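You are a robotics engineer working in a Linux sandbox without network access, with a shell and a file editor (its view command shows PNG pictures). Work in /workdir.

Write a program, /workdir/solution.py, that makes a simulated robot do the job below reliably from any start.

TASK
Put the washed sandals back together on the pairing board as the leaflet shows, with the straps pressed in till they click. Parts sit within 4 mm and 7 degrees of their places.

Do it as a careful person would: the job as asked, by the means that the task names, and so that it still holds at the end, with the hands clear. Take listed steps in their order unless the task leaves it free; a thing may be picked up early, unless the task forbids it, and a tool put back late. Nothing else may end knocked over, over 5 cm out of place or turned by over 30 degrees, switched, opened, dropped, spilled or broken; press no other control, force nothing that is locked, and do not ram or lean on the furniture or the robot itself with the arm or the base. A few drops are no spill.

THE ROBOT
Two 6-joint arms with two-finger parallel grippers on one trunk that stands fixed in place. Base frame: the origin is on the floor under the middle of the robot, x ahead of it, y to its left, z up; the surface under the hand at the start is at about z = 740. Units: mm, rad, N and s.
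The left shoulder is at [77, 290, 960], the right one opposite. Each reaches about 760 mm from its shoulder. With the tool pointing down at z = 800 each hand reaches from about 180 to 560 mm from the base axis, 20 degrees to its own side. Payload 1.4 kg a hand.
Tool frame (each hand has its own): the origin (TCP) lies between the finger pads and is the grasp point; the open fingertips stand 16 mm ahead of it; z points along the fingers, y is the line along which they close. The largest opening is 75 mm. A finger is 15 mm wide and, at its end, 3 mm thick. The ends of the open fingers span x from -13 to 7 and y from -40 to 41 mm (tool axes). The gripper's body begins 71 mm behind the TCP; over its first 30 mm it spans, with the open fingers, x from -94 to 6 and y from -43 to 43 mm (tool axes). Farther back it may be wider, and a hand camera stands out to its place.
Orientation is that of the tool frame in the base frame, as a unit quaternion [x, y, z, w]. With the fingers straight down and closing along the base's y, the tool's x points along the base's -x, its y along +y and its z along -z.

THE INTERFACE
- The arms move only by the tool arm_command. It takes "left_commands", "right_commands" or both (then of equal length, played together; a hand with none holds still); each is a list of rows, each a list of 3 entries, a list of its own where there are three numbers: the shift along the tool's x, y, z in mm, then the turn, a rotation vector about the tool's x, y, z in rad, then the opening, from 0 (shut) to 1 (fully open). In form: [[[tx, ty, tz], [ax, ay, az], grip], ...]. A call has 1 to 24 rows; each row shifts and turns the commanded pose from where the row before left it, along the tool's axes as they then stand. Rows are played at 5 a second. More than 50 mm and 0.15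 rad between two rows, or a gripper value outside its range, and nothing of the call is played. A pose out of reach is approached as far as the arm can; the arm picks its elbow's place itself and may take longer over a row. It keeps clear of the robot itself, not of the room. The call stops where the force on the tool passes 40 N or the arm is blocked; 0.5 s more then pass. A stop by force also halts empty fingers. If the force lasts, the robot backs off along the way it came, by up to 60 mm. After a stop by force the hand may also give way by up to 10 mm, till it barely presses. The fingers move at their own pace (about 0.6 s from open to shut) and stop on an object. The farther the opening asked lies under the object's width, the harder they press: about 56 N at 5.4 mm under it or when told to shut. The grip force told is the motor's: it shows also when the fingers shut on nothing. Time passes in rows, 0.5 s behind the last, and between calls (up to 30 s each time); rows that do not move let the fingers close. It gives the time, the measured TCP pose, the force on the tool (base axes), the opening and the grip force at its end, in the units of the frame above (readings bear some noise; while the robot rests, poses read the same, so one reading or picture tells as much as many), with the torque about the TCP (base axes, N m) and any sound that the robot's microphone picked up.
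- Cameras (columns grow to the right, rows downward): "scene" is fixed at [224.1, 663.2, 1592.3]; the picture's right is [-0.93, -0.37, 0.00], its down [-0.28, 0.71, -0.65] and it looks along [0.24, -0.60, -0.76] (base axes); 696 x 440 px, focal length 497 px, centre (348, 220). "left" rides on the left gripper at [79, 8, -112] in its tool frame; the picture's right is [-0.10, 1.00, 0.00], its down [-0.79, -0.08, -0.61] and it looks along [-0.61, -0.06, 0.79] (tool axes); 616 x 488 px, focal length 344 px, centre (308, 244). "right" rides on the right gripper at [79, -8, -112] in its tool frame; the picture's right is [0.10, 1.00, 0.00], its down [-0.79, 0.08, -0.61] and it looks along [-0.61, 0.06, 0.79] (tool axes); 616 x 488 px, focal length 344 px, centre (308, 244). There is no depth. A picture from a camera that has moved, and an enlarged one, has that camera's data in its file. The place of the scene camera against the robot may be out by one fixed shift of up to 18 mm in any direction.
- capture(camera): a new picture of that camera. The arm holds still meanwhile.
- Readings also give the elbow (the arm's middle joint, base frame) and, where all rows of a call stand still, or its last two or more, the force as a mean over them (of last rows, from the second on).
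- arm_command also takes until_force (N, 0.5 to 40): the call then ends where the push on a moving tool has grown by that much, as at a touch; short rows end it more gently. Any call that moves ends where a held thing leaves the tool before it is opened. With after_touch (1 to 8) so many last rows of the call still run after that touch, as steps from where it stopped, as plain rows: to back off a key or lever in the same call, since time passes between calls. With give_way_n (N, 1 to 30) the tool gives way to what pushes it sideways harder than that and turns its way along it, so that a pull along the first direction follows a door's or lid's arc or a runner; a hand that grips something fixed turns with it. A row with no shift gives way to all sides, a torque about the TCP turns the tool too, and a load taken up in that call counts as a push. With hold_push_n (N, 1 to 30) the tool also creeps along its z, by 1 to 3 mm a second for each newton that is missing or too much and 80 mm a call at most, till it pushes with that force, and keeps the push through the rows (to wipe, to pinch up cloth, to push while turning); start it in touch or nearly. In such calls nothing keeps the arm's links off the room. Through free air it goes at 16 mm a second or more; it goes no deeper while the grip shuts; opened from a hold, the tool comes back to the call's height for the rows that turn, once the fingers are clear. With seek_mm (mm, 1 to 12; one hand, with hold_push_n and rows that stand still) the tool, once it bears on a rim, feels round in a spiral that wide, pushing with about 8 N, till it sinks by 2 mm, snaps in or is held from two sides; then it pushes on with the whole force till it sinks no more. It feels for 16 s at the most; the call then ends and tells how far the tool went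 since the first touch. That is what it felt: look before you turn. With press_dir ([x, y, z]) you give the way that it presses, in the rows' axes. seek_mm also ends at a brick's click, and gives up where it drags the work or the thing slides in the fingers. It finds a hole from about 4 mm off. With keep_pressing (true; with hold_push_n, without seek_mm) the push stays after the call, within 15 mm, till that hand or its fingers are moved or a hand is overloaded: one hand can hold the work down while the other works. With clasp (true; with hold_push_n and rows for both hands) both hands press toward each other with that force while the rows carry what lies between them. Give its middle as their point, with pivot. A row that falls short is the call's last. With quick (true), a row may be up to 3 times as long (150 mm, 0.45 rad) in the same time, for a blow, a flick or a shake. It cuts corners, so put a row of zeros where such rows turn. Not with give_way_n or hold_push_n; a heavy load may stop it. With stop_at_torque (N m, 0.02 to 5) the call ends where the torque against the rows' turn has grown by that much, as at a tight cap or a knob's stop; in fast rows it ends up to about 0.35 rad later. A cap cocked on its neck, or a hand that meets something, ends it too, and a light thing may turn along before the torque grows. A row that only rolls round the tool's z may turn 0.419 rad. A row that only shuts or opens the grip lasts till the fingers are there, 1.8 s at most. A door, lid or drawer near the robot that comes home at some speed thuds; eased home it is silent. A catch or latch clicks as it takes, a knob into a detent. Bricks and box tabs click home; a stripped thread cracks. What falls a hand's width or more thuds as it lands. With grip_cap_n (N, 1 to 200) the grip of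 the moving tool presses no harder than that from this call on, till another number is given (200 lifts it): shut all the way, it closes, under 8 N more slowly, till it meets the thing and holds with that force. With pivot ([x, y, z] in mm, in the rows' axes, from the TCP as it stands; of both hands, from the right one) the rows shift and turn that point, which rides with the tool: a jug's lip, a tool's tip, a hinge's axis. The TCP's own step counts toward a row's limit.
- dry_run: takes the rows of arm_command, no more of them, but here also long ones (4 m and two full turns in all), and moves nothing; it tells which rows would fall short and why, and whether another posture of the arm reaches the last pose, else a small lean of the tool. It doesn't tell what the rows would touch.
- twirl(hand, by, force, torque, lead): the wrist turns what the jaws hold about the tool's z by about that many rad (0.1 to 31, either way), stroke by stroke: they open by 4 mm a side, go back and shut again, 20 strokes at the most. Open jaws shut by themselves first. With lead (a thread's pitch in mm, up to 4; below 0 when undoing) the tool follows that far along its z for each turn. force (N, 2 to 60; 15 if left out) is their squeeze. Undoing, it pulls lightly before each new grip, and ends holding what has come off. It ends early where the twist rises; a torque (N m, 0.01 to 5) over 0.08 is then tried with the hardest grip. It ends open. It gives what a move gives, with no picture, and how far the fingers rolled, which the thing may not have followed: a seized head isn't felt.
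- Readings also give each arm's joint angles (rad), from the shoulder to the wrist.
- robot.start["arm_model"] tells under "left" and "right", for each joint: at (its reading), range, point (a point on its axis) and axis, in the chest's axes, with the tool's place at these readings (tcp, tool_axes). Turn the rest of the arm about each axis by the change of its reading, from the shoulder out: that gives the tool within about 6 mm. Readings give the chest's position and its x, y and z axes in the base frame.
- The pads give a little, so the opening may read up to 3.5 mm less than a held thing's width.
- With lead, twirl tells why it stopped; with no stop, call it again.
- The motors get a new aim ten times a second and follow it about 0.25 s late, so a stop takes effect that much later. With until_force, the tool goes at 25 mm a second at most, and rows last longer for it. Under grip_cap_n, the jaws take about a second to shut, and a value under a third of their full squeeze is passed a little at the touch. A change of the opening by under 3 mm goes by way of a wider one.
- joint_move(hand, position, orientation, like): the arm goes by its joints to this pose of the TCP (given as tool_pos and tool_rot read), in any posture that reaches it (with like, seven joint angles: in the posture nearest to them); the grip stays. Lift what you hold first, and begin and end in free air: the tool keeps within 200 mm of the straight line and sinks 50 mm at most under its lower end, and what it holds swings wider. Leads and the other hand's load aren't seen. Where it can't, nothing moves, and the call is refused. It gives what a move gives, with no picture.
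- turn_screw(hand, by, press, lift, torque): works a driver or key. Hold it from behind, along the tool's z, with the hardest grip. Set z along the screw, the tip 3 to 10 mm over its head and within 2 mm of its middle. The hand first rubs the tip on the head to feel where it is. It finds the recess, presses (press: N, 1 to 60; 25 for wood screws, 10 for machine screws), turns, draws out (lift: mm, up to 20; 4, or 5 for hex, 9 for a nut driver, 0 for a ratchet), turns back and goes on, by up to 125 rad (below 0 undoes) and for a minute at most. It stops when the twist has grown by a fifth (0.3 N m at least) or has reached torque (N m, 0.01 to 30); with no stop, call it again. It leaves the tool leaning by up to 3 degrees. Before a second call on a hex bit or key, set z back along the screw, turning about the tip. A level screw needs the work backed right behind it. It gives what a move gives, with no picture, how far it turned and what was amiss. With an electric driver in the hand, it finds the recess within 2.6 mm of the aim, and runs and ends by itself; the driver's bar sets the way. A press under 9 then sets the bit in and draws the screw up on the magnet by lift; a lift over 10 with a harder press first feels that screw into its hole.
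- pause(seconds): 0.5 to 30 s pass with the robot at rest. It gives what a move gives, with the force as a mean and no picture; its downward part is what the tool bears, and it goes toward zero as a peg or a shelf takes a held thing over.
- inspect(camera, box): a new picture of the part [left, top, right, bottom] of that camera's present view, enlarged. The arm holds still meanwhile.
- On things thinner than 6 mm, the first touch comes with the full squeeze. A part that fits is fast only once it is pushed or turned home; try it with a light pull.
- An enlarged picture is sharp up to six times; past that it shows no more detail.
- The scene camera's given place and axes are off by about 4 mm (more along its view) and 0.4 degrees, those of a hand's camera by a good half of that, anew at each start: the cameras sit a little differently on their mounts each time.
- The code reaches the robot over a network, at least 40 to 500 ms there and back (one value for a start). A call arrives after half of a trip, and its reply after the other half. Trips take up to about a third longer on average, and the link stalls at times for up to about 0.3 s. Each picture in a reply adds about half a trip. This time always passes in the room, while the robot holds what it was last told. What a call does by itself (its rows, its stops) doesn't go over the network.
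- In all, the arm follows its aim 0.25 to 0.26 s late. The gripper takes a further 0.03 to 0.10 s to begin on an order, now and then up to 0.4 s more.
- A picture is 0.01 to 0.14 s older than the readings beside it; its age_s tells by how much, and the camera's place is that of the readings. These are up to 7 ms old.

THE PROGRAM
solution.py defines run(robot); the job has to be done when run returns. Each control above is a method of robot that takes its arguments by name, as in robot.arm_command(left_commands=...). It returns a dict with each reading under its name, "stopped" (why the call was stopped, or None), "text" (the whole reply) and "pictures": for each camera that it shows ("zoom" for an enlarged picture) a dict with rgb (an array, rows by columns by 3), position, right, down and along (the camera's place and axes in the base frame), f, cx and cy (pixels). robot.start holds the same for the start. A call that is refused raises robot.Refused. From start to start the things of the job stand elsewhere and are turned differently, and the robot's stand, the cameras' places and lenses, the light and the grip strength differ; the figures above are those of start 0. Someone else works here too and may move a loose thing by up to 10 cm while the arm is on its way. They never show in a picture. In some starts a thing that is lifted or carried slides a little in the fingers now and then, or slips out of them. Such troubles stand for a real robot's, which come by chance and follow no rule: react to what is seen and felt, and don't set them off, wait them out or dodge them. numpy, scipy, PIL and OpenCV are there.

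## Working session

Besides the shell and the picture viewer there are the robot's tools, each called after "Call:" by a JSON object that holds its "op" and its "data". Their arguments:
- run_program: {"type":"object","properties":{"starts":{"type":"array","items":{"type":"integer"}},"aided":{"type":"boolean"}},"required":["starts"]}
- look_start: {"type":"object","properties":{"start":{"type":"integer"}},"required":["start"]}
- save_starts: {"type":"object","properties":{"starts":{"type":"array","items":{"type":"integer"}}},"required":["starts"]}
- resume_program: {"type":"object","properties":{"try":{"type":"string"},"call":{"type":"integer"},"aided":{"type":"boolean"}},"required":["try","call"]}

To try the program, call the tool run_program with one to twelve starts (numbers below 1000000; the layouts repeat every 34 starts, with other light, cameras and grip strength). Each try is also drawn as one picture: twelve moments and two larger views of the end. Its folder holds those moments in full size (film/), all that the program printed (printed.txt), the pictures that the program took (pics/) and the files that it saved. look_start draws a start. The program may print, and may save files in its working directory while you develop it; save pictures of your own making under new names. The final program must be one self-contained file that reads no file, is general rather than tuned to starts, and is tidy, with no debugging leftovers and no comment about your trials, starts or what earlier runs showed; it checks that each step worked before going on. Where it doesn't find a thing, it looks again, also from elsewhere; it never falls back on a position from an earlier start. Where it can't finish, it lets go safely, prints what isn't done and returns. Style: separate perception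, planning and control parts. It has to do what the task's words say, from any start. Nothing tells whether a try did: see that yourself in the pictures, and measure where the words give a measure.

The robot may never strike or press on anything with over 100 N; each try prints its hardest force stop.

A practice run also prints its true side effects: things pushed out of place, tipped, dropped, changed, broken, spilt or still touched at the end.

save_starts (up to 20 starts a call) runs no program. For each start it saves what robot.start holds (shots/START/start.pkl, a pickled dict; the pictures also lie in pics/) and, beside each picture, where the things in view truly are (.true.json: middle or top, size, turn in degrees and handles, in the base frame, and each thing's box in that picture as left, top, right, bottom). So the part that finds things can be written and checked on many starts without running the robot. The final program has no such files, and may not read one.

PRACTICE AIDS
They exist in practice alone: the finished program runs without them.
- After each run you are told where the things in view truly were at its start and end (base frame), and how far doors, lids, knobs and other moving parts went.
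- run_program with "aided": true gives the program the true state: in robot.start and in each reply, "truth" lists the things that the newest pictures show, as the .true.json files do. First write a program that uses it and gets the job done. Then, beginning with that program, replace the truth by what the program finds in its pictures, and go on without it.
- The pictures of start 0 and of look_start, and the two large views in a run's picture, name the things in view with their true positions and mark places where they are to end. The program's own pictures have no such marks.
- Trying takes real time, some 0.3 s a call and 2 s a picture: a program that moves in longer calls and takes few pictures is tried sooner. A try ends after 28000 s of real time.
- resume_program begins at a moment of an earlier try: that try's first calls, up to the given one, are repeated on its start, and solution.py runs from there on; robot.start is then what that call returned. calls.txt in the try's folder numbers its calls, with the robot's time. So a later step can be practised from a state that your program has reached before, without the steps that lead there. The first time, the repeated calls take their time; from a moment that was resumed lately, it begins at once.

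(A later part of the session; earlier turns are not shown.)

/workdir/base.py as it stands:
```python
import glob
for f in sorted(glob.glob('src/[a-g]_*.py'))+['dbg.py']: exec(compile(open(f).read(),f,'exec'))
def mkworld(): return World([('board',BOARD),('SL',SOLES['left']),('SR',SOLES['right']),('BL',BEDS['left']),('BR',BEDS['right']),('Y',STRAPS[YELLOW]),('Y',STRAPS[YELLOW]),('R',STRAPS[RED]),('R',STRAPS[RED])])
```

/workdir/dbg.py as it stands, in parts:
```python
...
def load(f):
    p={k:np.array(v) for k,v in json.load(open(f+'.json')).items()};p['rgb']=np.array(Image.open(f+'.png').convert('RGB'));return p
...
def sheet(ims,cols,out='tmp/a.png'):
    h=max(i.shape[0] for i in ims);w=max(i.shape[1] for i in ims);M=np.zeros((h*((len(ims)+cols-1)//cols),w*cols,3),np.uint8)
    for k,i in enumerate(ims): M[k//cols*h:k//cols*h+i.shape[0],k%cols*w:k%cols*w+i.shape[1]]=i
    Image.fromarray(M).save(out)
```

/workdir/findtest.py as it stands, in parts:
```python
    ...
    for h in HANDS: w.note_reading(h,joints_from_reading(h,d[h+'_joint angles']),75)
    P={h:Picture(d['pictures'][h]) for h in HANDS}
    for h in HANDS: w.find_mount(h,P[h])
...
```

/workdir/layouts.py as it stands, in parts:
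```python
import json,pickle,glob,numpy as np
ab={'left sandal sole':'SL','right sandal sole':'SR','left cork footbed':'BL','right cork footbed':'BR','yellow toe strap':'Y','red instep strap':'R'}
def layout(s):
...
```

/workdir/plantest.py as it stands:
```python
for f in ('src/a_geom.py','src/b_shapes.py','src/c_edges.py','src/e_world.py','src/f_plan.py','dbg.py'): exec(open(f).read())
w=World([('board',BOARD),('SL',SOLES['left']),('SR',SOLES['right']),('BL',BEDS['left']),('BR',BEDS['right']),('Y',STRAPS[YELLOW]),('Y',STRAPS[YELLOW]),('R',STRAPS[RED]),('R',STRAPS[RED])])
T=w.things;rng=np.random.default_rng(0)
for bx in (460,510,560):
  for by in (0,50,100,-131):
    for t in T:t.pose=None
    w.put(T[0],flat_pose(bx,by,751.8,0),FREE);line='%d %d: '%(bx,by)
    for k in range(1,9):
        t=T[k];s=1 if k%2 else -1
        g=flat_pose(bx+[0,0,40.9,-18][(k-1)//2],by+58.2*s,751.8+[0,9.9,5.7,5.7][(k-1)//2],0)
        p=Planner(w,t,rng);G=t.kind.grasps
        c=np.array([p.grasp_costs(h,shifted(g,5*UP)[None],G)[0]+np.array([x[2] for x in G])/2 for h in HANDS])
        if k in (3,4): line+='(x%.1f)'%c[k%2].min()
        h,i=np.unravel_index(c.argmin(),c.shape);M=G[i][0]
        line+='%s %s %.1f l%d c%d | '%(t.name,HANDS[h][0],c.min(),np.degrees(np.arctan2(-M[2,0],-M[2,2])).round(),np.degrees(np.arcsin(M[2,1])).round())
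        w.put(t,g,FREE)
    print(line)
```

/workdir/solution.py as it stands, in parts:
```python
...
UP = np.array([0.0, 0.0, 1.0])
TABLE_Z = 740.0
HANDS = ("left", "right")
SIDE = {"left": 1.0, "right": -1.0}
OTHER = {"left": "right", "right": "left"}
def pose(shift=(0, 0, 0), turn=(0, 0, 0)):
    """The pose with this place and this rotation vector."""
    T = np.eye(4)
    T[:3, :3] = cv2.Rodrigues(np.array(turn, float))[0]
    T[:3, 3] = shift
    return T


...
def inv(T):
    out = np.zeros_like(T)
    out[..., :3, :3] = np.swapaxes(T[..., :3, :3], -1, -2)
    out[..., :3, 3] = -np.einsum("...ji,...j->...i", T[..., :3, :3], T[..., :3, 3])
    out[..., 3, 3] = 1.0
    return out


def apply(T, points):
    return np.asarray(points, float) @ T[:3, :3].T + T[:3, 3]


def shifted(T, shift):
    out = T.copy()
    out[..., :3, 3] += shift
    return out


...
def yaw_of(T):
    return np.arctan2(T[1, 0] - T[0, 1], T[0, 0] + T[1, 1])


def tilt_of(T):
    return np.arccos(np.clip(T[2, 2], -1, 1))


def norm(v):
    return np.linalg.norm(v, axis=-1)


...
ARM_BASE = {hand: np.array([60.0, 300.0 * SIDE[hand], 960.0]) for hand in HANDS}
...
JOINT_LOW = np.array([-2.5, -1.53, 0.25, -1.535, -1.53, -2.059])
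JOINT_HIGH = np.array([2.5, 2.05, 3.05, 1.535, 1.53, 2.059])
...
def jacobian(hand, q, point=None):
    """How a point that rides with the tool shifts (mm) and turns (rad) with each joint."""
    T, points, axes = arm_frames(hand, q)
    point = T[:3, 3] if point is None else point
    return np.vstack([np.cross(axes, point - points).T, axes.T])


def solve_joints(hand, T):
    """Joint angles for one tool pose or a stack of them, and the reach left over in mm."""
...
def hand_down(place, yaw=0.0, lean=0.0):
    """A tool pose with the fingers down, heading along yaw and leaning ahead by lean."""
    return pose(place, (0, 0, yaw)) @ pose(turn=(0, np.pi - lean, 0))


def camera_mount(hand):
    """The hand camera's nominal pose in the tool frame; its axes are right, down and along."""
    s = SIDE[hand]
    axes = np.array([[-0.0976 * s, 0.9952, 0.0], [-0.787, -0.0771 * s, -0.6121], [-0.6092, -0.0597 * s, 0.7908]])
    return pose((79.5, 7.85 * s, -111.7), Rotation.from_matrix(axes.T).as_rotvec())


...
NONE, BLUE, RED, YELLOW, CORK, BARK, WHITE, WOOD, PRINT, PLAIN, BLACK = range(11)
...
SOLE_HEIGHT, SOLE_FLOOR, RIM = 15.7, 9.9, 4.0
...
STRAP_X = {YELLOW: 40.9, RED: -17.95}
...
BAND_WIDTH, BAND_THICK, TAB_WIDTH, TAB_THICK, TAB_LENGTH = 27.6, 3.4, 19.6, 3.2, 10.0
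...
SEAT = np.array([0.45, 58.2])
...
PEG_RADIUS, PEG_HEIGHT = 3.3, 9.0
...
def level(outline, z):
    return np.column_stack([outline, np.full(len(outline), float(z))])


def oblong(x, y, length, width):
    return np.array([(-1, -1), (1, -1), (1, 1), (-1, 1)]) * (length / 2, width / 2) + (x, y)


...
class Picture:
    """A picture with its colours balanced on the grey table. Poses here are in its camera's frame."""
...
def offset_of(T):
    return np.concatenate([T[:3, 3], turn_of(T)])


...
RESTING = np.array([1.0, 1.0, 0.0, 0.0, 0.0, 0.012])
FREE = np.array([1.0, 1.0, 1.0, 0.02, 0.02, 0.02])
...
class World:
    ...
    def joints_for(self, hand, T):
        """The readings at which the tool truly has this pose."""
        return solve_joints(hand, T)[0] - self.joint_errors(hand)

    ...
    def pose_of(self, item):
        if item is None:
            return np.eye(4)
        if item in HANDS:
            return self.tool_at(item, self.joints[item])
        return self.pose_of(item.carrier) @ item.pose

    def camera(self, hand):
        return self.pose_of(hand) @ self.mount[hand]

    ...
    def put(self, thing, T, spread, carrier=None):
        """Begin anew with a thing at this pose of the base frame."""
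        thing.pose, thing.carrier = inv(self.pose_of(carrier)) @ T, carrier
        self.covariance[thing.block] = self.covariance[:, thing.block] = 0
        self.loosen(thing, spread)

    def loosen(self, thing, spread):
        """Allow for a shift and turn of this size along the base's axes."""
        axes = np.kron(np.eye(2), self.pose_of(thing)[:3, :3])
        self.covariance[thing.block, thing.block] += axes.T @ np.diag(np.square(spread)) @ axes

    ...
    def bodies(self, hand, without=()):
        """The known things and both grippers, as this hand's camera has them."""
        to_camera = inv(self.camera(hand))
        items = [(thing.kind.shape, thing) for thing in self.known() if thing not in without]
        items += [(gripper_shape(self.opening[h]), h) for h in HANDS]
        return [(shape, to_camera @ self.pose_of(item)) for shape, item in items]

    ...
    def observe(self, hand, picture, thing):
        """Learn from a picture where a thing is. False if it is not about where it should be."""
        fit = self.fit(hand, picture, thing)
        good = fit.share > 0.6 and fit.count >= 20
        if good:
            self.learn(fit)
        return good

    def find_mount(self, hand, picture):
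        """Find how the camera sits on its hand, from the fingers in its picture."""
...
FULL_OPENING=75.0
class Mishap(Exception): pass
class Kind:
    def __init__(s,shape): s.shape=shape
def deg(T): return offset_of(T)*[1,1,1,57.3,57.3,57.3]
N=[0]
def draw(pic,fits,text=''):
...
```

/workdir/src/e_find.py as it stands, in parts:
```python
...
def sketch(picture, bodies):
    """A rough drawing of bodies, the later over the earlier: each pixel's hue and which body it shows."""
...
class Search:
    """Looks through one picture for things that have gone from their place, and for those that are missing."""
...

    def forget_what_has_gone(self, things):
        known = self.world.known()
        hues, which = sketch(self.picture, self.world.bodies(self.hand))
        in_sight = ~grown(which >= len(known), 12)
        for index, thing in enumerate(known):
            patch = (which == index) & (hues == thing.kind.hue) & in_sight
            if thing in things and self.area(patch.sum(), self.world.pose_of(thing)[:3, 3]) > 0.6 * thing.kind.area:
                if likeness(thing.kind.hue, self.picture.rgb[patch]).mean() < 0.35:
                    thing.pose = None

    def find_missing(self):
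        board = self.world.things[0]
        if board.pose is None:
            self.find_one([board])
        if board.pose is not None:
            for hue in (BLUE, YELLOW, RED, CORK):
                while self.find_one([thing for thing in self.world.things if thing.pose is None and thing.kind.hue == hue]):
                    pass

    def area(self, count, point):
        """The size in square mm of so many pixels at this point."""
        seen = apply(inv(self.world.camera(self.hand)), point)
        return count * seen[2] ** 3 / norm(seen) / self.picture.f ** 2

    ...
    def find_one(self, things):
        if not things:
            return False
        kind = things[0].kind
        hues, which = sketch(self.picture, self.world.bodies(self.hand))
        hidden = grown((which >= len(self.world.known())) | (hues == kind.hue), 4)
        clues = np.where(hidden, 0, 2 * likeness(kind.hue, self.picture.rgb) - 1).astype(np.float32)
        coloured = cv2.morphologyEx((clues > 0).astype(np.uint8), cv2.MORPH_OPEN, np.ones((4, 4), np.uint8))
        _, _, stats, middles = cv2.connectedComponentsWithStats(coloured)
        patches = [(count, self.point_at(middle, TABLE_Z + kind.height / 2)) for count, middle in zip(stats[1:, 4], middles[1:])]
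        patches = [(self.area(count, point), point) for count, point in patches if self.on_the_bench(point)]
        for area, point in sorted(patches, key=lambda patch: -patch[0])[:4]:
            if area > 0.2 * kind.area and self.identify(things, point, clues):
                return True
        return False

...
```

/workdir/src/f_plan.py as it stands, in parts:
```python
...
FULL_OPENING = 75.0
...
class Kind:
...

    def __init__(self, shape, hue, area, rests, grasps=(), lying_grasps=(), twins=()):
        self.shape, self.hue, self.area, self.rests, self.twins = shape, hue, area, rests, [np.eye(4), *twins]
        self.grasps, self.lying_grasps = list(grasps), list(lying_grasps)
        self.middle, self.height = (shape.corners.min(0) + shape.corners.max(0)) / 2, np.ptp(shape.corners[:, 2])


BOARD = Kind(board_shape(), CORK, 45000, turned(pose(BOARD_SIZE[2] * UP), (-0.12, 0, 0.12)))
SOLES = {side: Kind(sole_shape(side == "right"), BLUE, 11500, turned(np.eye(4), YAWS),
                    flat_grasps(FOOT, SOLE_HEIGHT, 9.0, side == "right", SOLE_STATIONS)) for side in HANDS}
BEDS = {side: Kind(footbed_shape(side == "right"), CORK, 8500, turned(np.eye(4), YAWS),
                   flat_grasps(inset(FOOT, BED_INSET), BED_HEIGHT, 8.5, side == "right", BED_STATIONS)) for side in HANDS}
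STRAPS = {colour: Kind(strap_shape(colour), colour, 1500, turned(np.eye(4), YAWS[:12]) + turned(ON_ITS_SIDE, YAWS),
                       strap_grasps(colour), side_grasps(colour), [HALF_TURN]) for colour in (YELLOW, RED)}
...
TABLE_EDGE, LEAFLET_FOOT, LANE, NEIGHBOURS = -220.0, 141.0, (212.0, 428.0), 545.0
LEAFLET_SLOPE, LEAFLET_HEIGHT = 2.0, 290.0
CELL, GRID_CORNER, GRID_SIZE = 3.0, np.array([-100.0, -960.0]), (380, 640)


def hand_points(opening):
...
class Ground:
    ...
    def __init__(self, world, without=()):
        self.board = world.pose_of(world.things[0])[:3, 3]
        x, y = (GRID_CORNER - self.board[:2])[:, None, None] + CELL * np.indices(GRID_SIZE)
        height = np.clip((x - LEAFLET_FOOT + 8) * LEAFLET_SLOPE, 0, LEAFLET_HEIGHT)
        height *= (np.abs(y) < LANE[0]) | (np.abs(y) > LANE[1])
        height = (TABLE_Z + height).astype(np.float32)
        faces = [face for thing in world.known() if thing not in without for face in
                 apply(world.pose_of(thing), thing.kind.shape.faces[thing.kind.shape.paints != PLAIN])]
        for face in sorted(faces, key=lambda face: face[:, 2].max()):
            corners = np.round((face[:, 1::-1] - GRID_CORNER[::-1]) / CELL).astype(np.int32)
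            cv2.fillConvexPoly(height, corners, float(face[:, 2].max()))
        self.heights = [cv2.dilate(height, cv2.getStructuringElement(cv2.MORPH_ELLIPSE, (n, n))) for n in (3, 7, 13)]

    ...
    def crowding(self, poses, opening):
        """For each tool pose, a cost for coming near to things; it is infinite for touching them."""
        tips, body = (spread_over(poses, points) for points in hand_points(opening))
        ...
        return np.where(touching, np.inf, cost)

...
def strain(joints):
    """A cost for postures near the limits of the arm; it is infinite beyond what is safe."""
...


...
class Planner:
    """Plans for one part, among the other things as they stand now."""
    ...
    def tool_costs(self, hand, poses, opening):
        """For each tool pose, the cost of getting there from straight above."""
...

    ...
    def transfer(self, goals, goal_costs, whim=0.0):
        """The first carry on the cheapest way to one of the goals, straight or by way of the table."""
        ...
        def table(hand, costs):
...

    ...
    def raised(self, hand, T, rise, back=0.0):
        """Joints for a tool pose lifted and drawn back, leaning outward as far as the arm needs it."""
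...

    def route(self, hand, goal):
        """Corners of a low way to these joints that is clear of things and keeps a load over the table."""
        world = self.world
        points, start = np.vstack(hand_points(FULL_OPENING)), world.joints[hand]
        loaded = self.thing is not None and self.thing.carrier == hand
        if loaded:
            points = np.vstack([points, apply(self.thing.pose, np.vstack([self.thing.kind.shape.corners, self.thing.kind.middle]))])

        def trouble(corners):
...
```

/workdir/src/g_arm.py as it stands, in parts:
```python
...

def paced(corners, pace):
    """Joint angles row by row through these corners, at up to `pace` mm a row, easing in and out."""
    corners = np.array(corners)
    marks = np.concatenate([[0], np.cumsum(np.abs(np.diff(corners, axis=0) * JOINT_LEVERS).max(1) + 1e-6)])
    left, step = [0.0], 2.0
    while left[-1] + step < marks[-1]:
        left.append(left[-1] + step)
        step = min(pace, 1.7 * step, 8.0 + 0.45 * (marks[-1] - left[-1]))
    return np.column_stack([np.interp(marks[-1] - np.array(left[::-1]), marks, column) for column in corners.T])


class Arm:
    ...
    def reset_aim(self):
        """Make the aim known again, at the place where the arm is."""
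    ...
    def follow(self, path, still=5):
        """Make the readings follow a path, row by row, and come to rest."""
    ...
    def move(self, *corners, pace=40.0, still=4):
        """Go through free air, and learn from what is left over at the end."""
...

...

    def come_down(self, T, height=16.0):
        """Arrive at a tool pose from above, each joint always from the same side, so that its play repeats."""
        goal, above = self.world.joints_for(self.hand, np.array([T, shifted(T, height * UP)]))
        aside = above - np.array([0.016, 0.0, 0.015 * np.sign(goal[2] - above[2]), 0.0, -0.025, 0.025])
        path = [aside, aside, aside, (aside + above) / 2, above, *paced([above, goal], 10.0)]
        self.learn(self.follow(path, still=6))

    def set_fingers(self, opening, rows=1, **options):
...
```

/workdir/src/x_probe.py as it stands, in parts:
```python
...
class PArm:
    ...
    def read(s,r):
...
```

View /workdir/tmp/a.png

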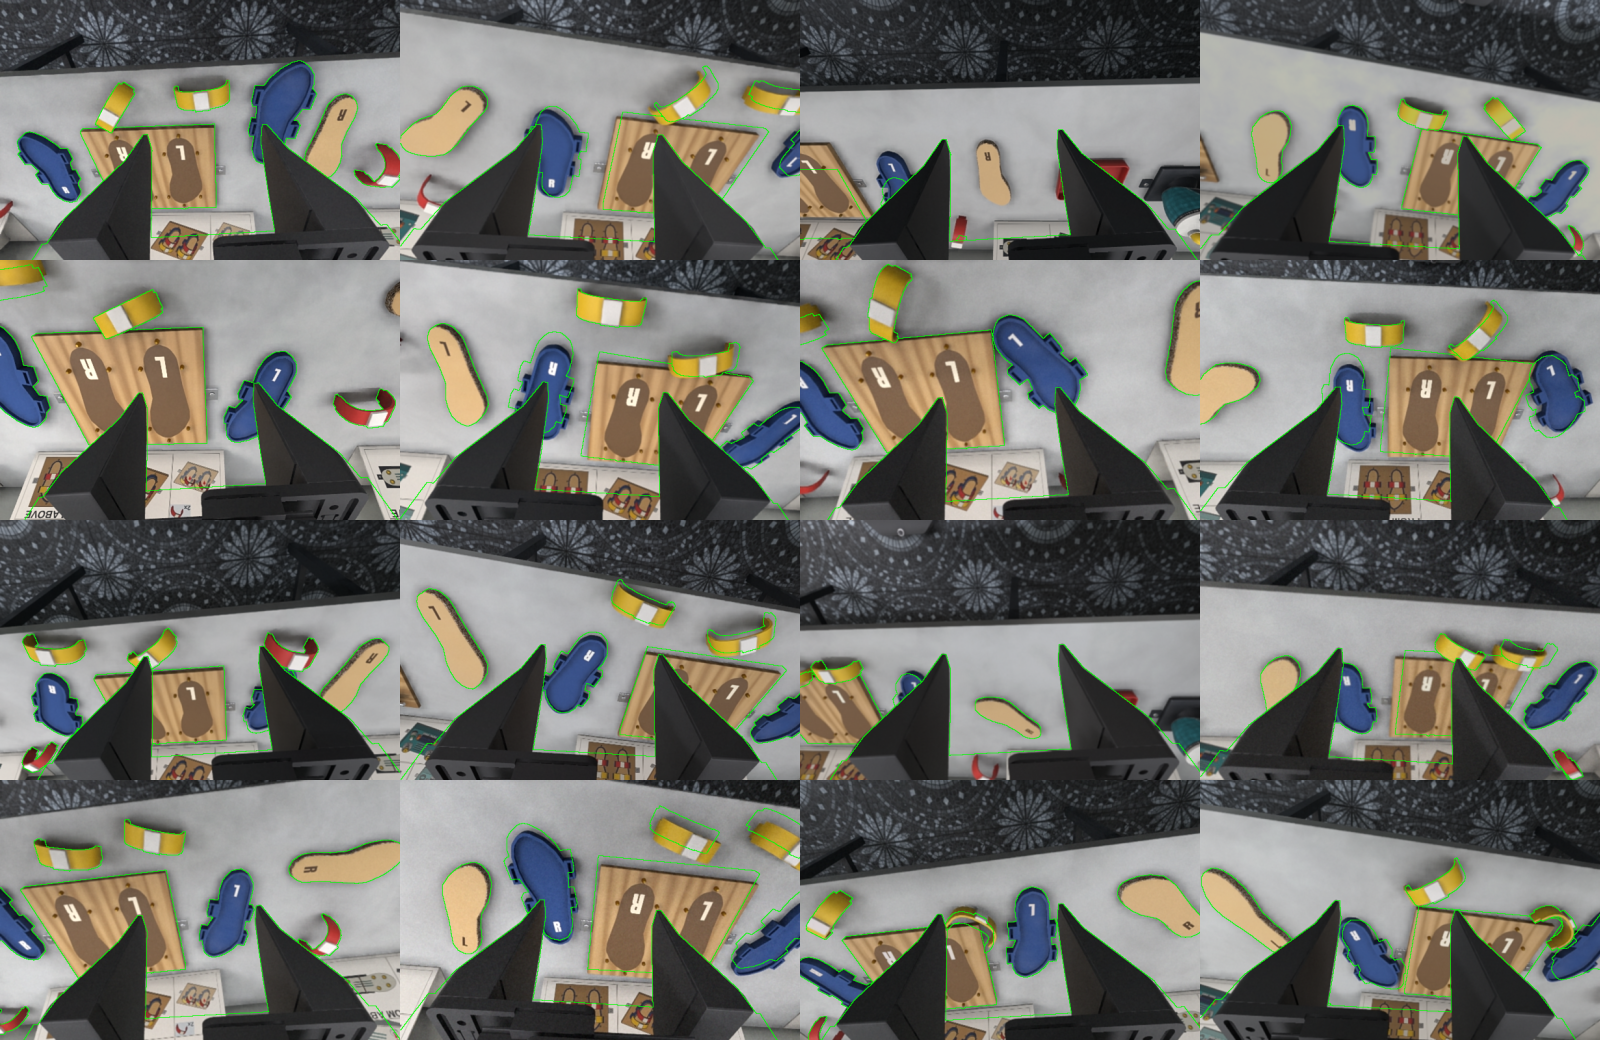

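```bash
cd /workdir
python3 - <<'EOF'
s=open('/workdir/src/e_find.py').read()
a=s.index('    def forget_what_has_gone');b=s.index('    def find_missing')
s=s[:a]+'''    def in_sight(self, thing):
        """The share of a thing that the picture should show."""
        known = self.world.known()
        hues, which = sketch(self.picture, self.world.bodies(self.hand))
        own = [index for index, other in enumerate(known) if thing in (other, other.carrier)]
        return self.area(np.isin(which, own).sum(), self.world.pose_of(thing)[:3, 3]) / thing.kind.area

    def check_known(self, things, loose):
        """Learn from the things in sight. A loose one that isn't where it should be is missing from now on."""
        for thing in things:
            share = 0.0 if thing.pose is None else self.in_sight(thing)
            if share > 0.35 and not self.world.observe(self.hand, self.picture, thing) and share > 0.6 and thing in loose:
                thing.pose = None

'''+s[b:]
open('/workdir/src/e_find.py','w').write(s)

s=open('/workdir/src/f_plan.py').read()
a=s.index('    def route(self')
s=s[:a]+'''    def viewpoint(self, hand, point, distance, yaw=None):
        """Joints that show this point in the free part of the hand's picture, from about so far and from this side."""
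        heading = np.arctan2(*(point - ARM_BASE[hand])[1::-1])
        choices = [(turn, lean, share) for turn in np.arange(-1.6, 1.7, 0.2) for lean in np.arange(-0.2, 0.9, 0.1)
                   for share in (1.0, 0.85, 0.7)]
        poses = np.array([hand_down(point, (heading if yaw is None else yaw) + turn, lean)
                          @ pose(-camera_mount(hand)[:3, 3] - share * distance * FREE_VIEW) for turn, lean, share in choices])
        joints, (turn, lean, share) = self.world.joints_for(hand, poses), np.transpose(choices)
        cost = np.minimum(strain(joints) + self.ground.crowding(shifted(poses, -25 * UP), FULL_OPENING), 1000)
        return joints[np.argmin(cost + 2 * np.abs(turn) + 4 * lean ** 2 - 5 * share)].clip(JOINT_LOW, JOINT_HIGH)

'''+s[a:]
s=s.replace("CELL, GRID_CORNER","FREE_VIEW = np.array([-0.31, 0.0, 0.95])\nCELL, GRID_CORNER",1)
s=s.replace("        self.board = world.pose_of(world.things[0])[:3, 3]\n","        self.board = NEAREST_BOARD if world.things[0].pose is None else world.things[0].pose[:3, 3]\n")
s=s.replace("LEAFLET_SLOPE, LEAFLET_HEIGHT = 2.0, 290.0\n","LEAFLET_SLOPE, LEAFLET_HEIGHT = 2.0, 290.0\n# Till the board is seen, the hands keep clear of leaflets as near as those behind a board here.\nNEAREST_BOARD = np.array([420.0, 0.0, TABLE_Z])\n")
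open('/workdir/src/f_plan.py','w').write(s)
s=open('/workdir/src/g_arm.py').read()
s=s.replace("def paced(",'''class Mishap(Exception):
    """Something went otherwise than planned; the step begins again from a new look."""


def paced(''',1)
open('/workdir/src/g_arm.py','w').write(s)
EOF
cat > src/h_job.py <<'EOF'
# ======================================================================================
# Control: looking and moving about.
# ======================================================================================

# Points of the left half of the table that a survey looks at.
SURVEY_POINTS = [(470, 110), (350, 300), (500, 380), (660, 330), (330, 40), (480, 540), (760, 320), (300, 480)]


class Bench:
    """The robot with what it knows of its table."""

    def __init__(self, robot, kinds):
        self.robot, self.world, self.chance = robot, World(kinds), np.random.default_rng(0)
        self.arms = {hand: Arm(robot, self.world, hand) for hand in HANDS}
        self.board, self.grey, self.parked = self.world.things[0], {}, set()
        for hand in HANDS:
            picture = Picture(robot.start["pictures"][hand])
            self.grey[hand] = picture.grey
            self.world.find_mount(hand, picture)

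    def planner(self, thing=None):
        return Planner(self.world, thing, self.chance)

    def loose(self):
        return [thing for thing in self.world.known() if thing.carrier is None and thing is not self.board]

    def picture(self, hand, points=None):
        """A new picture from a hand, enlarged on these points if there are any."""
        if points is None:
            return Picture(self.robot.capture(camera=hand)["pictures"][hand], self.grey[hand])
        whole = Picture(self.robot.start["pictures"][hand], self.grey[hand])
        pixels = whole.pixels(apply(inv(self.world.camera(hand)), points)).clip(0, whole.size)
        size = whole.size * np.clip(((np.ptp(pixels, axis=0) + 30) / whole.size).max(), 0.25, 1.0)
        corner = ((pixels.min(0) + pixels.max(0) - size) / 2).clip(0, whole.size - size)
        box = np.round([*corner, *(corner + size)]).astype(int).tolist()
        return Picture(self.robot.inspect(camera=hand, box=box)["pictures"]["zoom"], self.grey[hand])

    def look(self, hand, things, points=None):
        """Whether each of these things is seen about where it should be."""
        picture = self.picture(hand, points)
        return [self.world.observe(hand, picture, thing) for thing in things]

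    def look_round(self, hand):
        search = Search(self.world, hand, self.picture(hand))
        search.check_known([self.board] + self.loose(), self.loose())
        search.find_missing()

    def survey(self, wanted):
        """Look over the table, from more and more places, till the wanted things are found."""
        for turn in (0.0, 0.9, -0.9):
            for points in (SURVEY_POINTS[:4], SURVEY_POINTS[4:]):
                for hand in HANDS:
                    for x, y in points:
                        if all(thing.pose is not None for thing in wanted):
                            return
                        point = np.array([x, y * SIDE[hand], TABLE_Z])
                        self.travel(hand, self.planner().viewpoint(hand, point, 400, turn * SIDE[hand]))
                        self.look_round(hand)

    def travel(self, hand, joints, load=None):
        self.park(OTHER[hand])
        self.parked.discard(hand)
        arm = self.arms[hand]
        if load is None:
            arm.grip = 1.0
        arm.move(*self.planner(load).route(hand, joints), pace=42.0 if load is None else 30.0)

    def park(self, hand):
        if hand not in self.parked:
            rest = hand_down((270, 450 * SIDE[hand], 960), 0.6 * SIDE[hand], 0.2)
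            self.arms[hand].move(*self.planner().route(hand, solve_joints(hand, rest)[0]), still=2)
            self.parked.add(hand)


# ======================================================================================
# Control: the job.
# ======================================================================================

class Seat:
    """Where a part belongs: its pose on a base, and how deep it goes down between pegs, rim or slots."""

    def __init__(self, name, kind, base, place, depth, play):
        self.name, self.kind, self.base, self.place = name, kind, base, pose(place)
        self.depth, self.play, self.part = depth, play, None


class Job(Bench):
    def __init__(self, robot):
        kinds = [("board", BOARD)] + [(f"{side} sole", SOLES[side]) for side in HANDS]
        kinds += [(f"{side} footbed", BEDS[side]) for side in HANDS]
        kinds += [("toe strap", STRAPS[YELLOW])] * 2 + [("instep strap", STRAPS[RED])] * 2
        super().__init__(robot, kinds)
        soles = dict(zip(HANDS, self.world.things[1:3]))
        self.steps = [
            [Seat(f"{side} sole", SOLES[side], self.board, (*SEAT * (1, SIDE[side]), 0), PEG_HEIGHT, 1.6) for side in HANDS],
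            [Seat(f"{side} footbed", BEDS[side], soles[side], (0, 0, SOLE_FLOOR), SOLE_HEIGHT - SOLE_FLOOR, 0.7)
             for side in HANDS]]
        for name, colour in (("toe strap", YELLOW), ("instep strap", RED)):
            place = (STRAP_X[colour], 0, SOLE_HEIGHT - TAB_LENGTH)
            self.steps.append([Seat(f"{side} {name}", STRAPS[colour], soles[side], place, TAB_LENGTH, 0.7) for side in HANDS])

    def run(self):
        for arm in self.arms.values():
            arm.reset_aim()
        self.survey(self.world.things)
        for step in self.steps:
            for seat in step:
                if not self.fill(seat):
                    print("not done:", seat.name)
                    return
        for hand in HANDS:
            self.park(hand)

    def part_for(self, seat):
        spare = [thing for thing in self.world.things if thing.kind is seat.kind and thing.carrier is None]
        self.survey(spare)
        spare = [thing for thing in spare if thing.pose is not None]
        if not spare:
            raise Mishap("it was not found")
        return max(spare, key=lambda thing: SIDE[seat.name.split()[0]] * thing.pose[1, 3])

    def fill(self, seat):
        for attempt in range(8):
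            try:
                thing = self.part_for(seat)
                plan = self.planner(thing).transfer(*self.goals(seat), whim=0.3 * attempt)
                if plan is None:
                    raise Mishap("it is out of reach")
                self.pick(thing, plan)
                if not plan.final:
                    self.put_down(plan.hand, thing, plan.goal)
                elif self.put_in(plan.hand, thing, seat):
                    return True
            except Mishap as mishap:
                print(f"{seat.name}: {mishap}")
                self.let_go()
        return False

    def let_go(self):
        for thing in self.world.known():
            if thing.carrier in HANDS:
                self.arms[thing.carrier].set_fingers(FULL_OPENING)
                thing.pose = thing.carrier = None

    def goals(self, seat, tilts=(0.0,)):
        """The poses in which a part may arrive at its seat, and what each costs."""
        T = shifted(self.world.pose_of(seat.base) @ seat.place, 4 * UP)
        return (np.array([T @ pose(turn=(0, tilt, 0)) @ twin for twin in seat.kind.twins for tilt in tilts]),
                np.tile(30 * np.abs(tilts), len(seat.kind.twins)))

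    def misfit(self, thing, T):
        """A thing's shift and turn from a pose."""
        offsets = [offset_of(inv(T) @ self.world.pose_of(thing) @ twin) for twin in thing.kind.twins]
        return min(offsets, key=lambda offset: norm(offset[3:]))

    def pick(self, thing, plan):
        world, hand, arm = self.world, plan.hand, self.arms[plan.hand]
        planner, planned = self.planner(thing), thing.pose
        self.travel(hand, planner.raised(hand, planned @ plan.grasp, 55))
        self.look_round(hand)
        if thing.pose is None or np.any(np.abs(self.misfit(thing, planned)) > 12 * FREE):
            raise Mishap("it is not where it was seen before")
        arm.grip = plan.opening / FULL_OPENING
        arm.move(*(world.joints_for(hand, shifted(thing.pose @ plan.grasp, rise * UP)) for rise in (28, 0)), pace=12.0)
        for _ in range(3):
            world.loosen(thing, RESTING)
            if not self.look(hand, [thing])[0]:
                raise Mishap("it is not between the fingers")
            gap = (thing.pose @ plan.grasp - world.pose_of(hand))[:3, 3]
            if abs(gap[2]) < 1.8 and norm(gap) < 3.5:
                break
            arm.come_down(thing.pose @ plan.grasp, 14, sideways=0.0)
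        arm.set_fingers(0, rows=3)
        world.put(thing, thing.pose, FREE, hand)
        if abs(arm.opening - plan.width) > 4:
            raise Mishap("the fingers did not close on it")
        arm.move(planner.raised(hand, world.pose_of(hand), 25), planner.raised(hand, world.pose_of(hand), 45), pace=15.0)
        self.look_at_load(hand, thing, 2.5)

    def look_at_load(self, hand, thing, slide, base=None, points=None):
        """See how a held thing sits in the fingers now, and where its base is."""
        picture = self.picture(hand, points)
        for spread in (slide, 4, 12):
            self.world.loosen(thing, spread * FREE)
            if self.world.observe(hand, picture, thing):
                break
        else:
            raise Mishap("it is not seen in the fingers")
        if base is not None:
            if base is not self.board:
                self.world.loosen(base, slide * RESTING)
            if not self.world.observe(hand, picture, base):
                raise Mishap(f"the {base.name} is not seen")

    def release(self, hand, thing, carrier=None):
        arm = self.arms[hand]
        self.world.put(thing, self.world.pose_of(thing), 3 * FREE, carrier)
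        arm.set_fingers(arm.opening + 18, rows=2)
        planner, T = self.planner(), self.world.pose_of(hand)
        arm.move(planner.raised(hand, T, 25), planner.raised(hand, T, 55), pace=15.0, still=1)
        arm.set_fingers(FULL_OPENING)

    def put_down(self, hand, thing, goal):
        arm = self.arms[hand]
        self.travel(hand, self.planner(thing).raised(hand, goal @ inv(thing.pose), 35), thing)
        self.look_at_load(hand, thing, 2.5)
        lowest = apply(goal, thing.kind.shape.corners)[:, 2].min()
        arm.move(self.planner(thing).raised(hand, goal @ inv(thing.pose), TABLE_Z - lowest - 1), pace=10.0)
        self.release(hand, thing)
        thing.pose = None
        self.look_round(hand)

    def put_in(self, hand, thing, seat):
        world, arm, planner = self.world, self.arms[hand], self.planner(thing)
        goals, costs = self.goals(seat, (0.0, 0.04, -0.04, 0.08, -0.08))
        costs = costs + planner.tool_costs(hand, goals @ inv(thing.pose), arm.opening)
        place = inv(world.pose_of(seat.base)) @ shifted(goals[costs.argmin()], -4 * UP)
        self.travel(hand, planner.raised(hand, goals[costs.argmin()] @ inv(thing.pose), 32), thing)
        self.look_at_load(hand, thing, 2.5, seat.base)
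        self.insert(hand, thing, seat, place)
        self.release(hand, thing, seat.base)
        self.look(hand, [seat.base, thing])
        error = self.misfit(thing, world.pose_of(seat.base) @ seat.place)
        if abs(error[2]) < 2 and norm(error[:2]) < 3.5:
            seat.part = thing
            return True
        world.put(thing, world.pose_of(thing), FREE)
        return False

    def hover(self, hand, thing, seat, place, tries=8):
        world, arm = self.world, self.arms[hand]
        for _ in range(tries):
            mouth = shifted(world.pose_of(seat.base) @ place, seat.depth * UP)
            way = jacobian(hand, world.joints_for(hand, mouth @ inv(thing.pose)), mouth[:3, 3])[:3, 1]
            lead = 2.5 * way / way[2] + seat.depth * UP
            arm.come_down(shifted(world.pose_of(seat.base) @ place, lead) @ inv(thing.pose))
            self.look_at_load(hand, thing, 0.3, seat.base, self.close_up(seat))
            error = self.misfit(thing, shifted(world.pose_of(seat.base) @ place, lead))
            if np.abs(error[:2]).max() < seat.play:
                break
        return error, -way[2]

    def close_up(self, seat):
        if seat.base is self.board:
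            return None
        return apply(self.world.pose_of(seat.base) @ seat.place, level(oblong(-15, 0, 130, 110), 0))

    def insert(self, hand, thing, seat, place):
        world, arm = self.world, self.arms[hand]
        error, lever = self.hover(hand, thing, seat, place)
        path = [arm.joints + np.eye(6)[1] * down / lever for down in (2, 4, 6, 6)]
        home = world.joints_for(hand, world.pose_of(seat.base) @ place @ inv(thing.pose))
        arm.follow(path + list(np.linspace(path[-1], home, 4)))
        self.look_at_load(hand, thing, 1.0, seat.base, self.close_up(seat))


def run(robot):
    Job(robot).run()
EOF
sed -i 's/def come_down(self, T, height=16.0):/def come_down(self, T, height=16.0, sideways=1.0):/; s/aside = above - np.array(/aside = above - sideways * np.array(/' src/g_arm.py
cat > src/x_debug.py <<'EOF'


import time as _time, pickle as _pickle, traceback as _tb
from PIL import Image as _Image
np.set_printoptions(precision=1,suppress=True,linewidth=200)
_S=dict(n=0,clock=0,pic=None,fits=[],job=None,t0=_time.time(),calls=0,shots=[])
_F=open('log.txt','w')
def log(*a): print('%4d'%_S['clock'],*a,file=_F,flush=True)
def deg(v): return (offset_of(v) if np.ndim(v)==2 else v)*[1,1,1,57.3,57.3,57.3]
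def _flush():
    pic=_S['pic']
    if pic is None: return
    im=np.ascontiguousarray(np.clip(pic.rgb*175,0,255).astype(np.uint8));text='%d'%_S['n']
    for n,f in _S['fits']:
        text+=' %s %.2f'%(n,f.share)
        o=getattr(f,'_outline',None)
        if o is None: continue
        for p in pic.pixels(apply(f.pose,o.points)): cv2.circle(im,tuple(np.round(p*16).astype(int).tolist()),12,(0,255,0) if f.share>.6 else (255,0,255),-1,cv2.LINE_AA,4)
    cv2.putText(im,text,(3,14),0,0.5,(255,255,255),3);cv2.putText(im,text,(3,14),0,0.5,(0,0,0),1)
    _S['shots'].append(cv2.imencode('.jpg',im[...,::-1],[cv2.IMWRITE_JPEG_QUALITY,80])[1]);_S['pic']=None;_S['fits']=[]
def short(t): return ['board','SL','SR','BL','BR','Y1','Y2','R1','R2'][(t.block.start-24)//6]
def wrapm(cls,name):
    def deco(fn):
        old=getattr(cls,name)
        setattr(cls,name,lambda s,*a,**k:fn(old,s,*a,**k))
    return deco
@wrapm(Outline,'__init__')
def _(old,s,*a,**k): old(s,*a,**k);_S['outline']=s
@wrapm(Fit,'__init__')
def _(old,s,*a,**k): old(s,*a,**k);s._outline=_S['outline']
@wrapm(Arm,'take')
def _(old,s,r):
    _S['clock']=r['clock'];old(s,r)
    x=[l for l in r['text'].split('\n') if l and not l.startswith(('left_','right_','chest','clock'))]
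    if x or r['stopped']: log('   TOLD',s.hand,r['stopped'],x)
@wrapm(Bench,'picture')
def _(old,s,hand,*a,**k):
    _flush();p=old(s,hand,*a,**k);_S['pic']=p;_S['n']+=1;w=s.world
    _S.setdefault('states',[]).append(dict(hand=hand,grey=p.grey,f=p.f,c=p.centre,errors=w.errors.copy(),cov=w.covariance.astype(np.float32),mount=dict(w.mount),joints=dict(w.joints),opening=dict(w.opening),things=[(t.pose,t.carrier if t.carrier is None or t.carrier in HANDS else w.things.index(t.carrier)) for t in w.things]))
    return p
@wrapm(World,'fit')
def _(old,s,hand,pic,t,*a,**k): f=old(s,hand,pic,t,*a,**k);_S['last']=f;return f
@wrapm(World,'observe')
def _(old,s,hand,pic,t,*a,**k):
    ok=old(s,hand,pic,t,*a,**k);f=_S['last'];_S['fits'].append((short(t),f))
    log('      p%d'%_S['n'],hand[0],short(t),'%.2f/%d'%(f.share,f.count),deg(inv(f.guess)@f.pose),'' if ok else 'UNSEEN');return ok
@wrapm(Search,'identify')
def _(old,s,things,*a):
    ok=old(s,things,*a)
    for t in things:
        if t.pose is not None: _S['fits'].append((short(t),_S['last']));log('   p%d found'%_S['n'],short(t),apply(t.pose,t.kind.middle),'yaw %.0f tilt %.0f share %.2f'%(np.degrees(yaw_of(t.pose)),np.degrees(tilt_of(t.pose)),_S['last'].share))
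    return ok
@wrapm(Job,'pick')
def _(old,s,t,p):
    M=t.pose@p.grasp
    log('PICK',short(t),p.hand,'cost %.1f final %d'%(p.cost,p.final),'at',p.grasp[:3,3],'lean %.0f cant %.0f'%(np.degrees(np.arctan2(-M[2,0],-M[2,2])),np.degrees(np.arcsin(M[2,1]))),'from',t.pose[:3,3],'%.0f'%np.degrees(yaw_of(t.pose)),'to',p.goal[:3,3],'%.0f'%np.degrees(yaw_of(p.goal)))
    old(s,t,p);log('  in hand',deg(p.grasp@t.pose),'width',s.arms[p.hand].opening)
@wrapm(Job,'misfit')
def _(old,s,t,T):
    e=old(s,t,T);log('    misfit',_tb.extract_stack()[-3].name,short(t),deg(e));return e
@wrapm(Job,'put_in')
def _(old,s,h,t,seat):
    r=old(s,h,t,seat);log('PUT_IN',seat.name,r,'drag',s.arms[h].drag*1e3,'sag',s.arms[h].sag*1e3);return r
@wrapm(Mishap,'__init__')
def _(old,s,*a): old(s,*a);log('MISHAP',*a)
_run=run
def run(robot):
    try: _run(robot)
    finally:
        _flush();_pickle.dump((_S['shots'],_S.get('states')),open('dbg.pkl','wb'));log('END pics',_S['n'],'real %.0f cpu %.0f'%(_time.time()-_S['t0'],_time.process_time()))
EOF
cat > mk.sh <<'EOF'
#!/bin/sh
cd /workdir; cat src/[a-h]_*.py > solution.py
[ -n "$1" ] && cat src/x_debug.py >> solution.py
[ -n "$2" ] && cat $2 >> solution.py
python3 -m py_compile solution.py
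EOF
cat > v.py <<'EOF'
import sys,pickle,cv2,numpy as np
exec(open('dbg.py').read())
S=pickle.load(open(sys.argv[1]+'/dbg.pkl','rb'))[0];n=[int(a) for a in sys.argv[2:]];k=1 if len(n)<=4 else .8 if len(n)<=6 else .62
sheet([cv2.resize(cv2.imdecode(S[i-1],1)[...,::-1],None,fx=k,fy=k,interpolation=cv2.INTER_AREA) for i in n],min(len(n),2 if len(n)<=4 else 3 if len(n)<=6 else 4))
EOF
chmod +x mk.sh; ./mk.sh dbg
```

```text
(no output)
```

Call:
{"op": "run_program", "data": {"starts": [13], "aided": true}}

```text
start 13: the program ran to its end; ended at 512 s after 197 calls; force stops 0; side effects: none; picture: runs/014_start13/film.png
truly, at the start (base frame, mm): left sandal sole middle [461.0, 265.0, 748.0], turned -2.0 degrees; left cork footbed middle [461.0, -384.0, 747.0], turned 20.0 degrees; right sandal sole middle [438.0, -200.0, 748.0], turned -14.0 degrees; right cork footbed middle [494.0, 413.0, 747.0], turned -176.0 degrees; yellow toe strap middle [344.0, 152.0, 764.0], turned -53.0 degrees; red instep strap middle [644.0, 322.0, 772.0], turned 105.0 degrees; yellow toe strap middle [351.0, -97.0, 764.0], turned 85.0 degrees; red instep strap middle [669.0, -221.0, 772.0], turned -4.0 degrees; steel sieve middle [395.0, -585.0, 748.0], turned -90.0 degrees; red drain bung middle [492.0, -585.0, 760.0], turned -90.0 degrees; wooden draining board middle [540.0, -585.0, 748.0], turned -90.0 degrees; blue roller brush middle [573.0, -585.0, 771.0], turned -90.0 degrees; leaflet middle [718.0, -590.0, 883.0], turned -90.0 degrees; leaflet middle [721.0, 50.0, 883.0], turned -90.0 degrees
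truly, at the end (base frame, mm): left sandal sole middle [509.0, 106.0, 760.0], turned 1.0 degrees; left cork footbed middle [508.0, 106.0, 769.0], turned 1.0 degrees; right sandal sole middle [508.0, -8.0, 760.0], turned 0.0 degrees; right cork footbed middle [512.0, -8.0, 772.0], turned 0.0 degrees; yellow toe strap middle [344.0, 152.0, 764.0], turned -53.0 degrees; red instep strap middle [644.0, 322.0, 772.0], turned 105.0 degrees; red instep strap middle [669.0, -221.0, 772.0], turned -4.0 degrees; steel sieve middle [395.0, -585.0, 748.0], turned -90.0 degrees; red drain bung middle [492.0, -585.0, 760.0], turned -90.0 degrees; leaflet middle [719.0, 700.0, 883.0], turned -90.0 degrees; wooden draining board middle [540.0, -585.0, 748.0], turned -90.0 degrees; blue roller brush middle [573.0, -585.0, 771.0], turned -90.0 degrees; leaflet middle [721.0, 50.0, 883.0], turned -90.0 degrees
right footbed: it is not seen in the fingers
right footbed: it is out of reach
right footbed: it is out of reach
right footbed: it is out of reach
right footbed: it is out of reach
right footbed: it is out of reach
right footbed: it is out of reach
not done: right footbed
```

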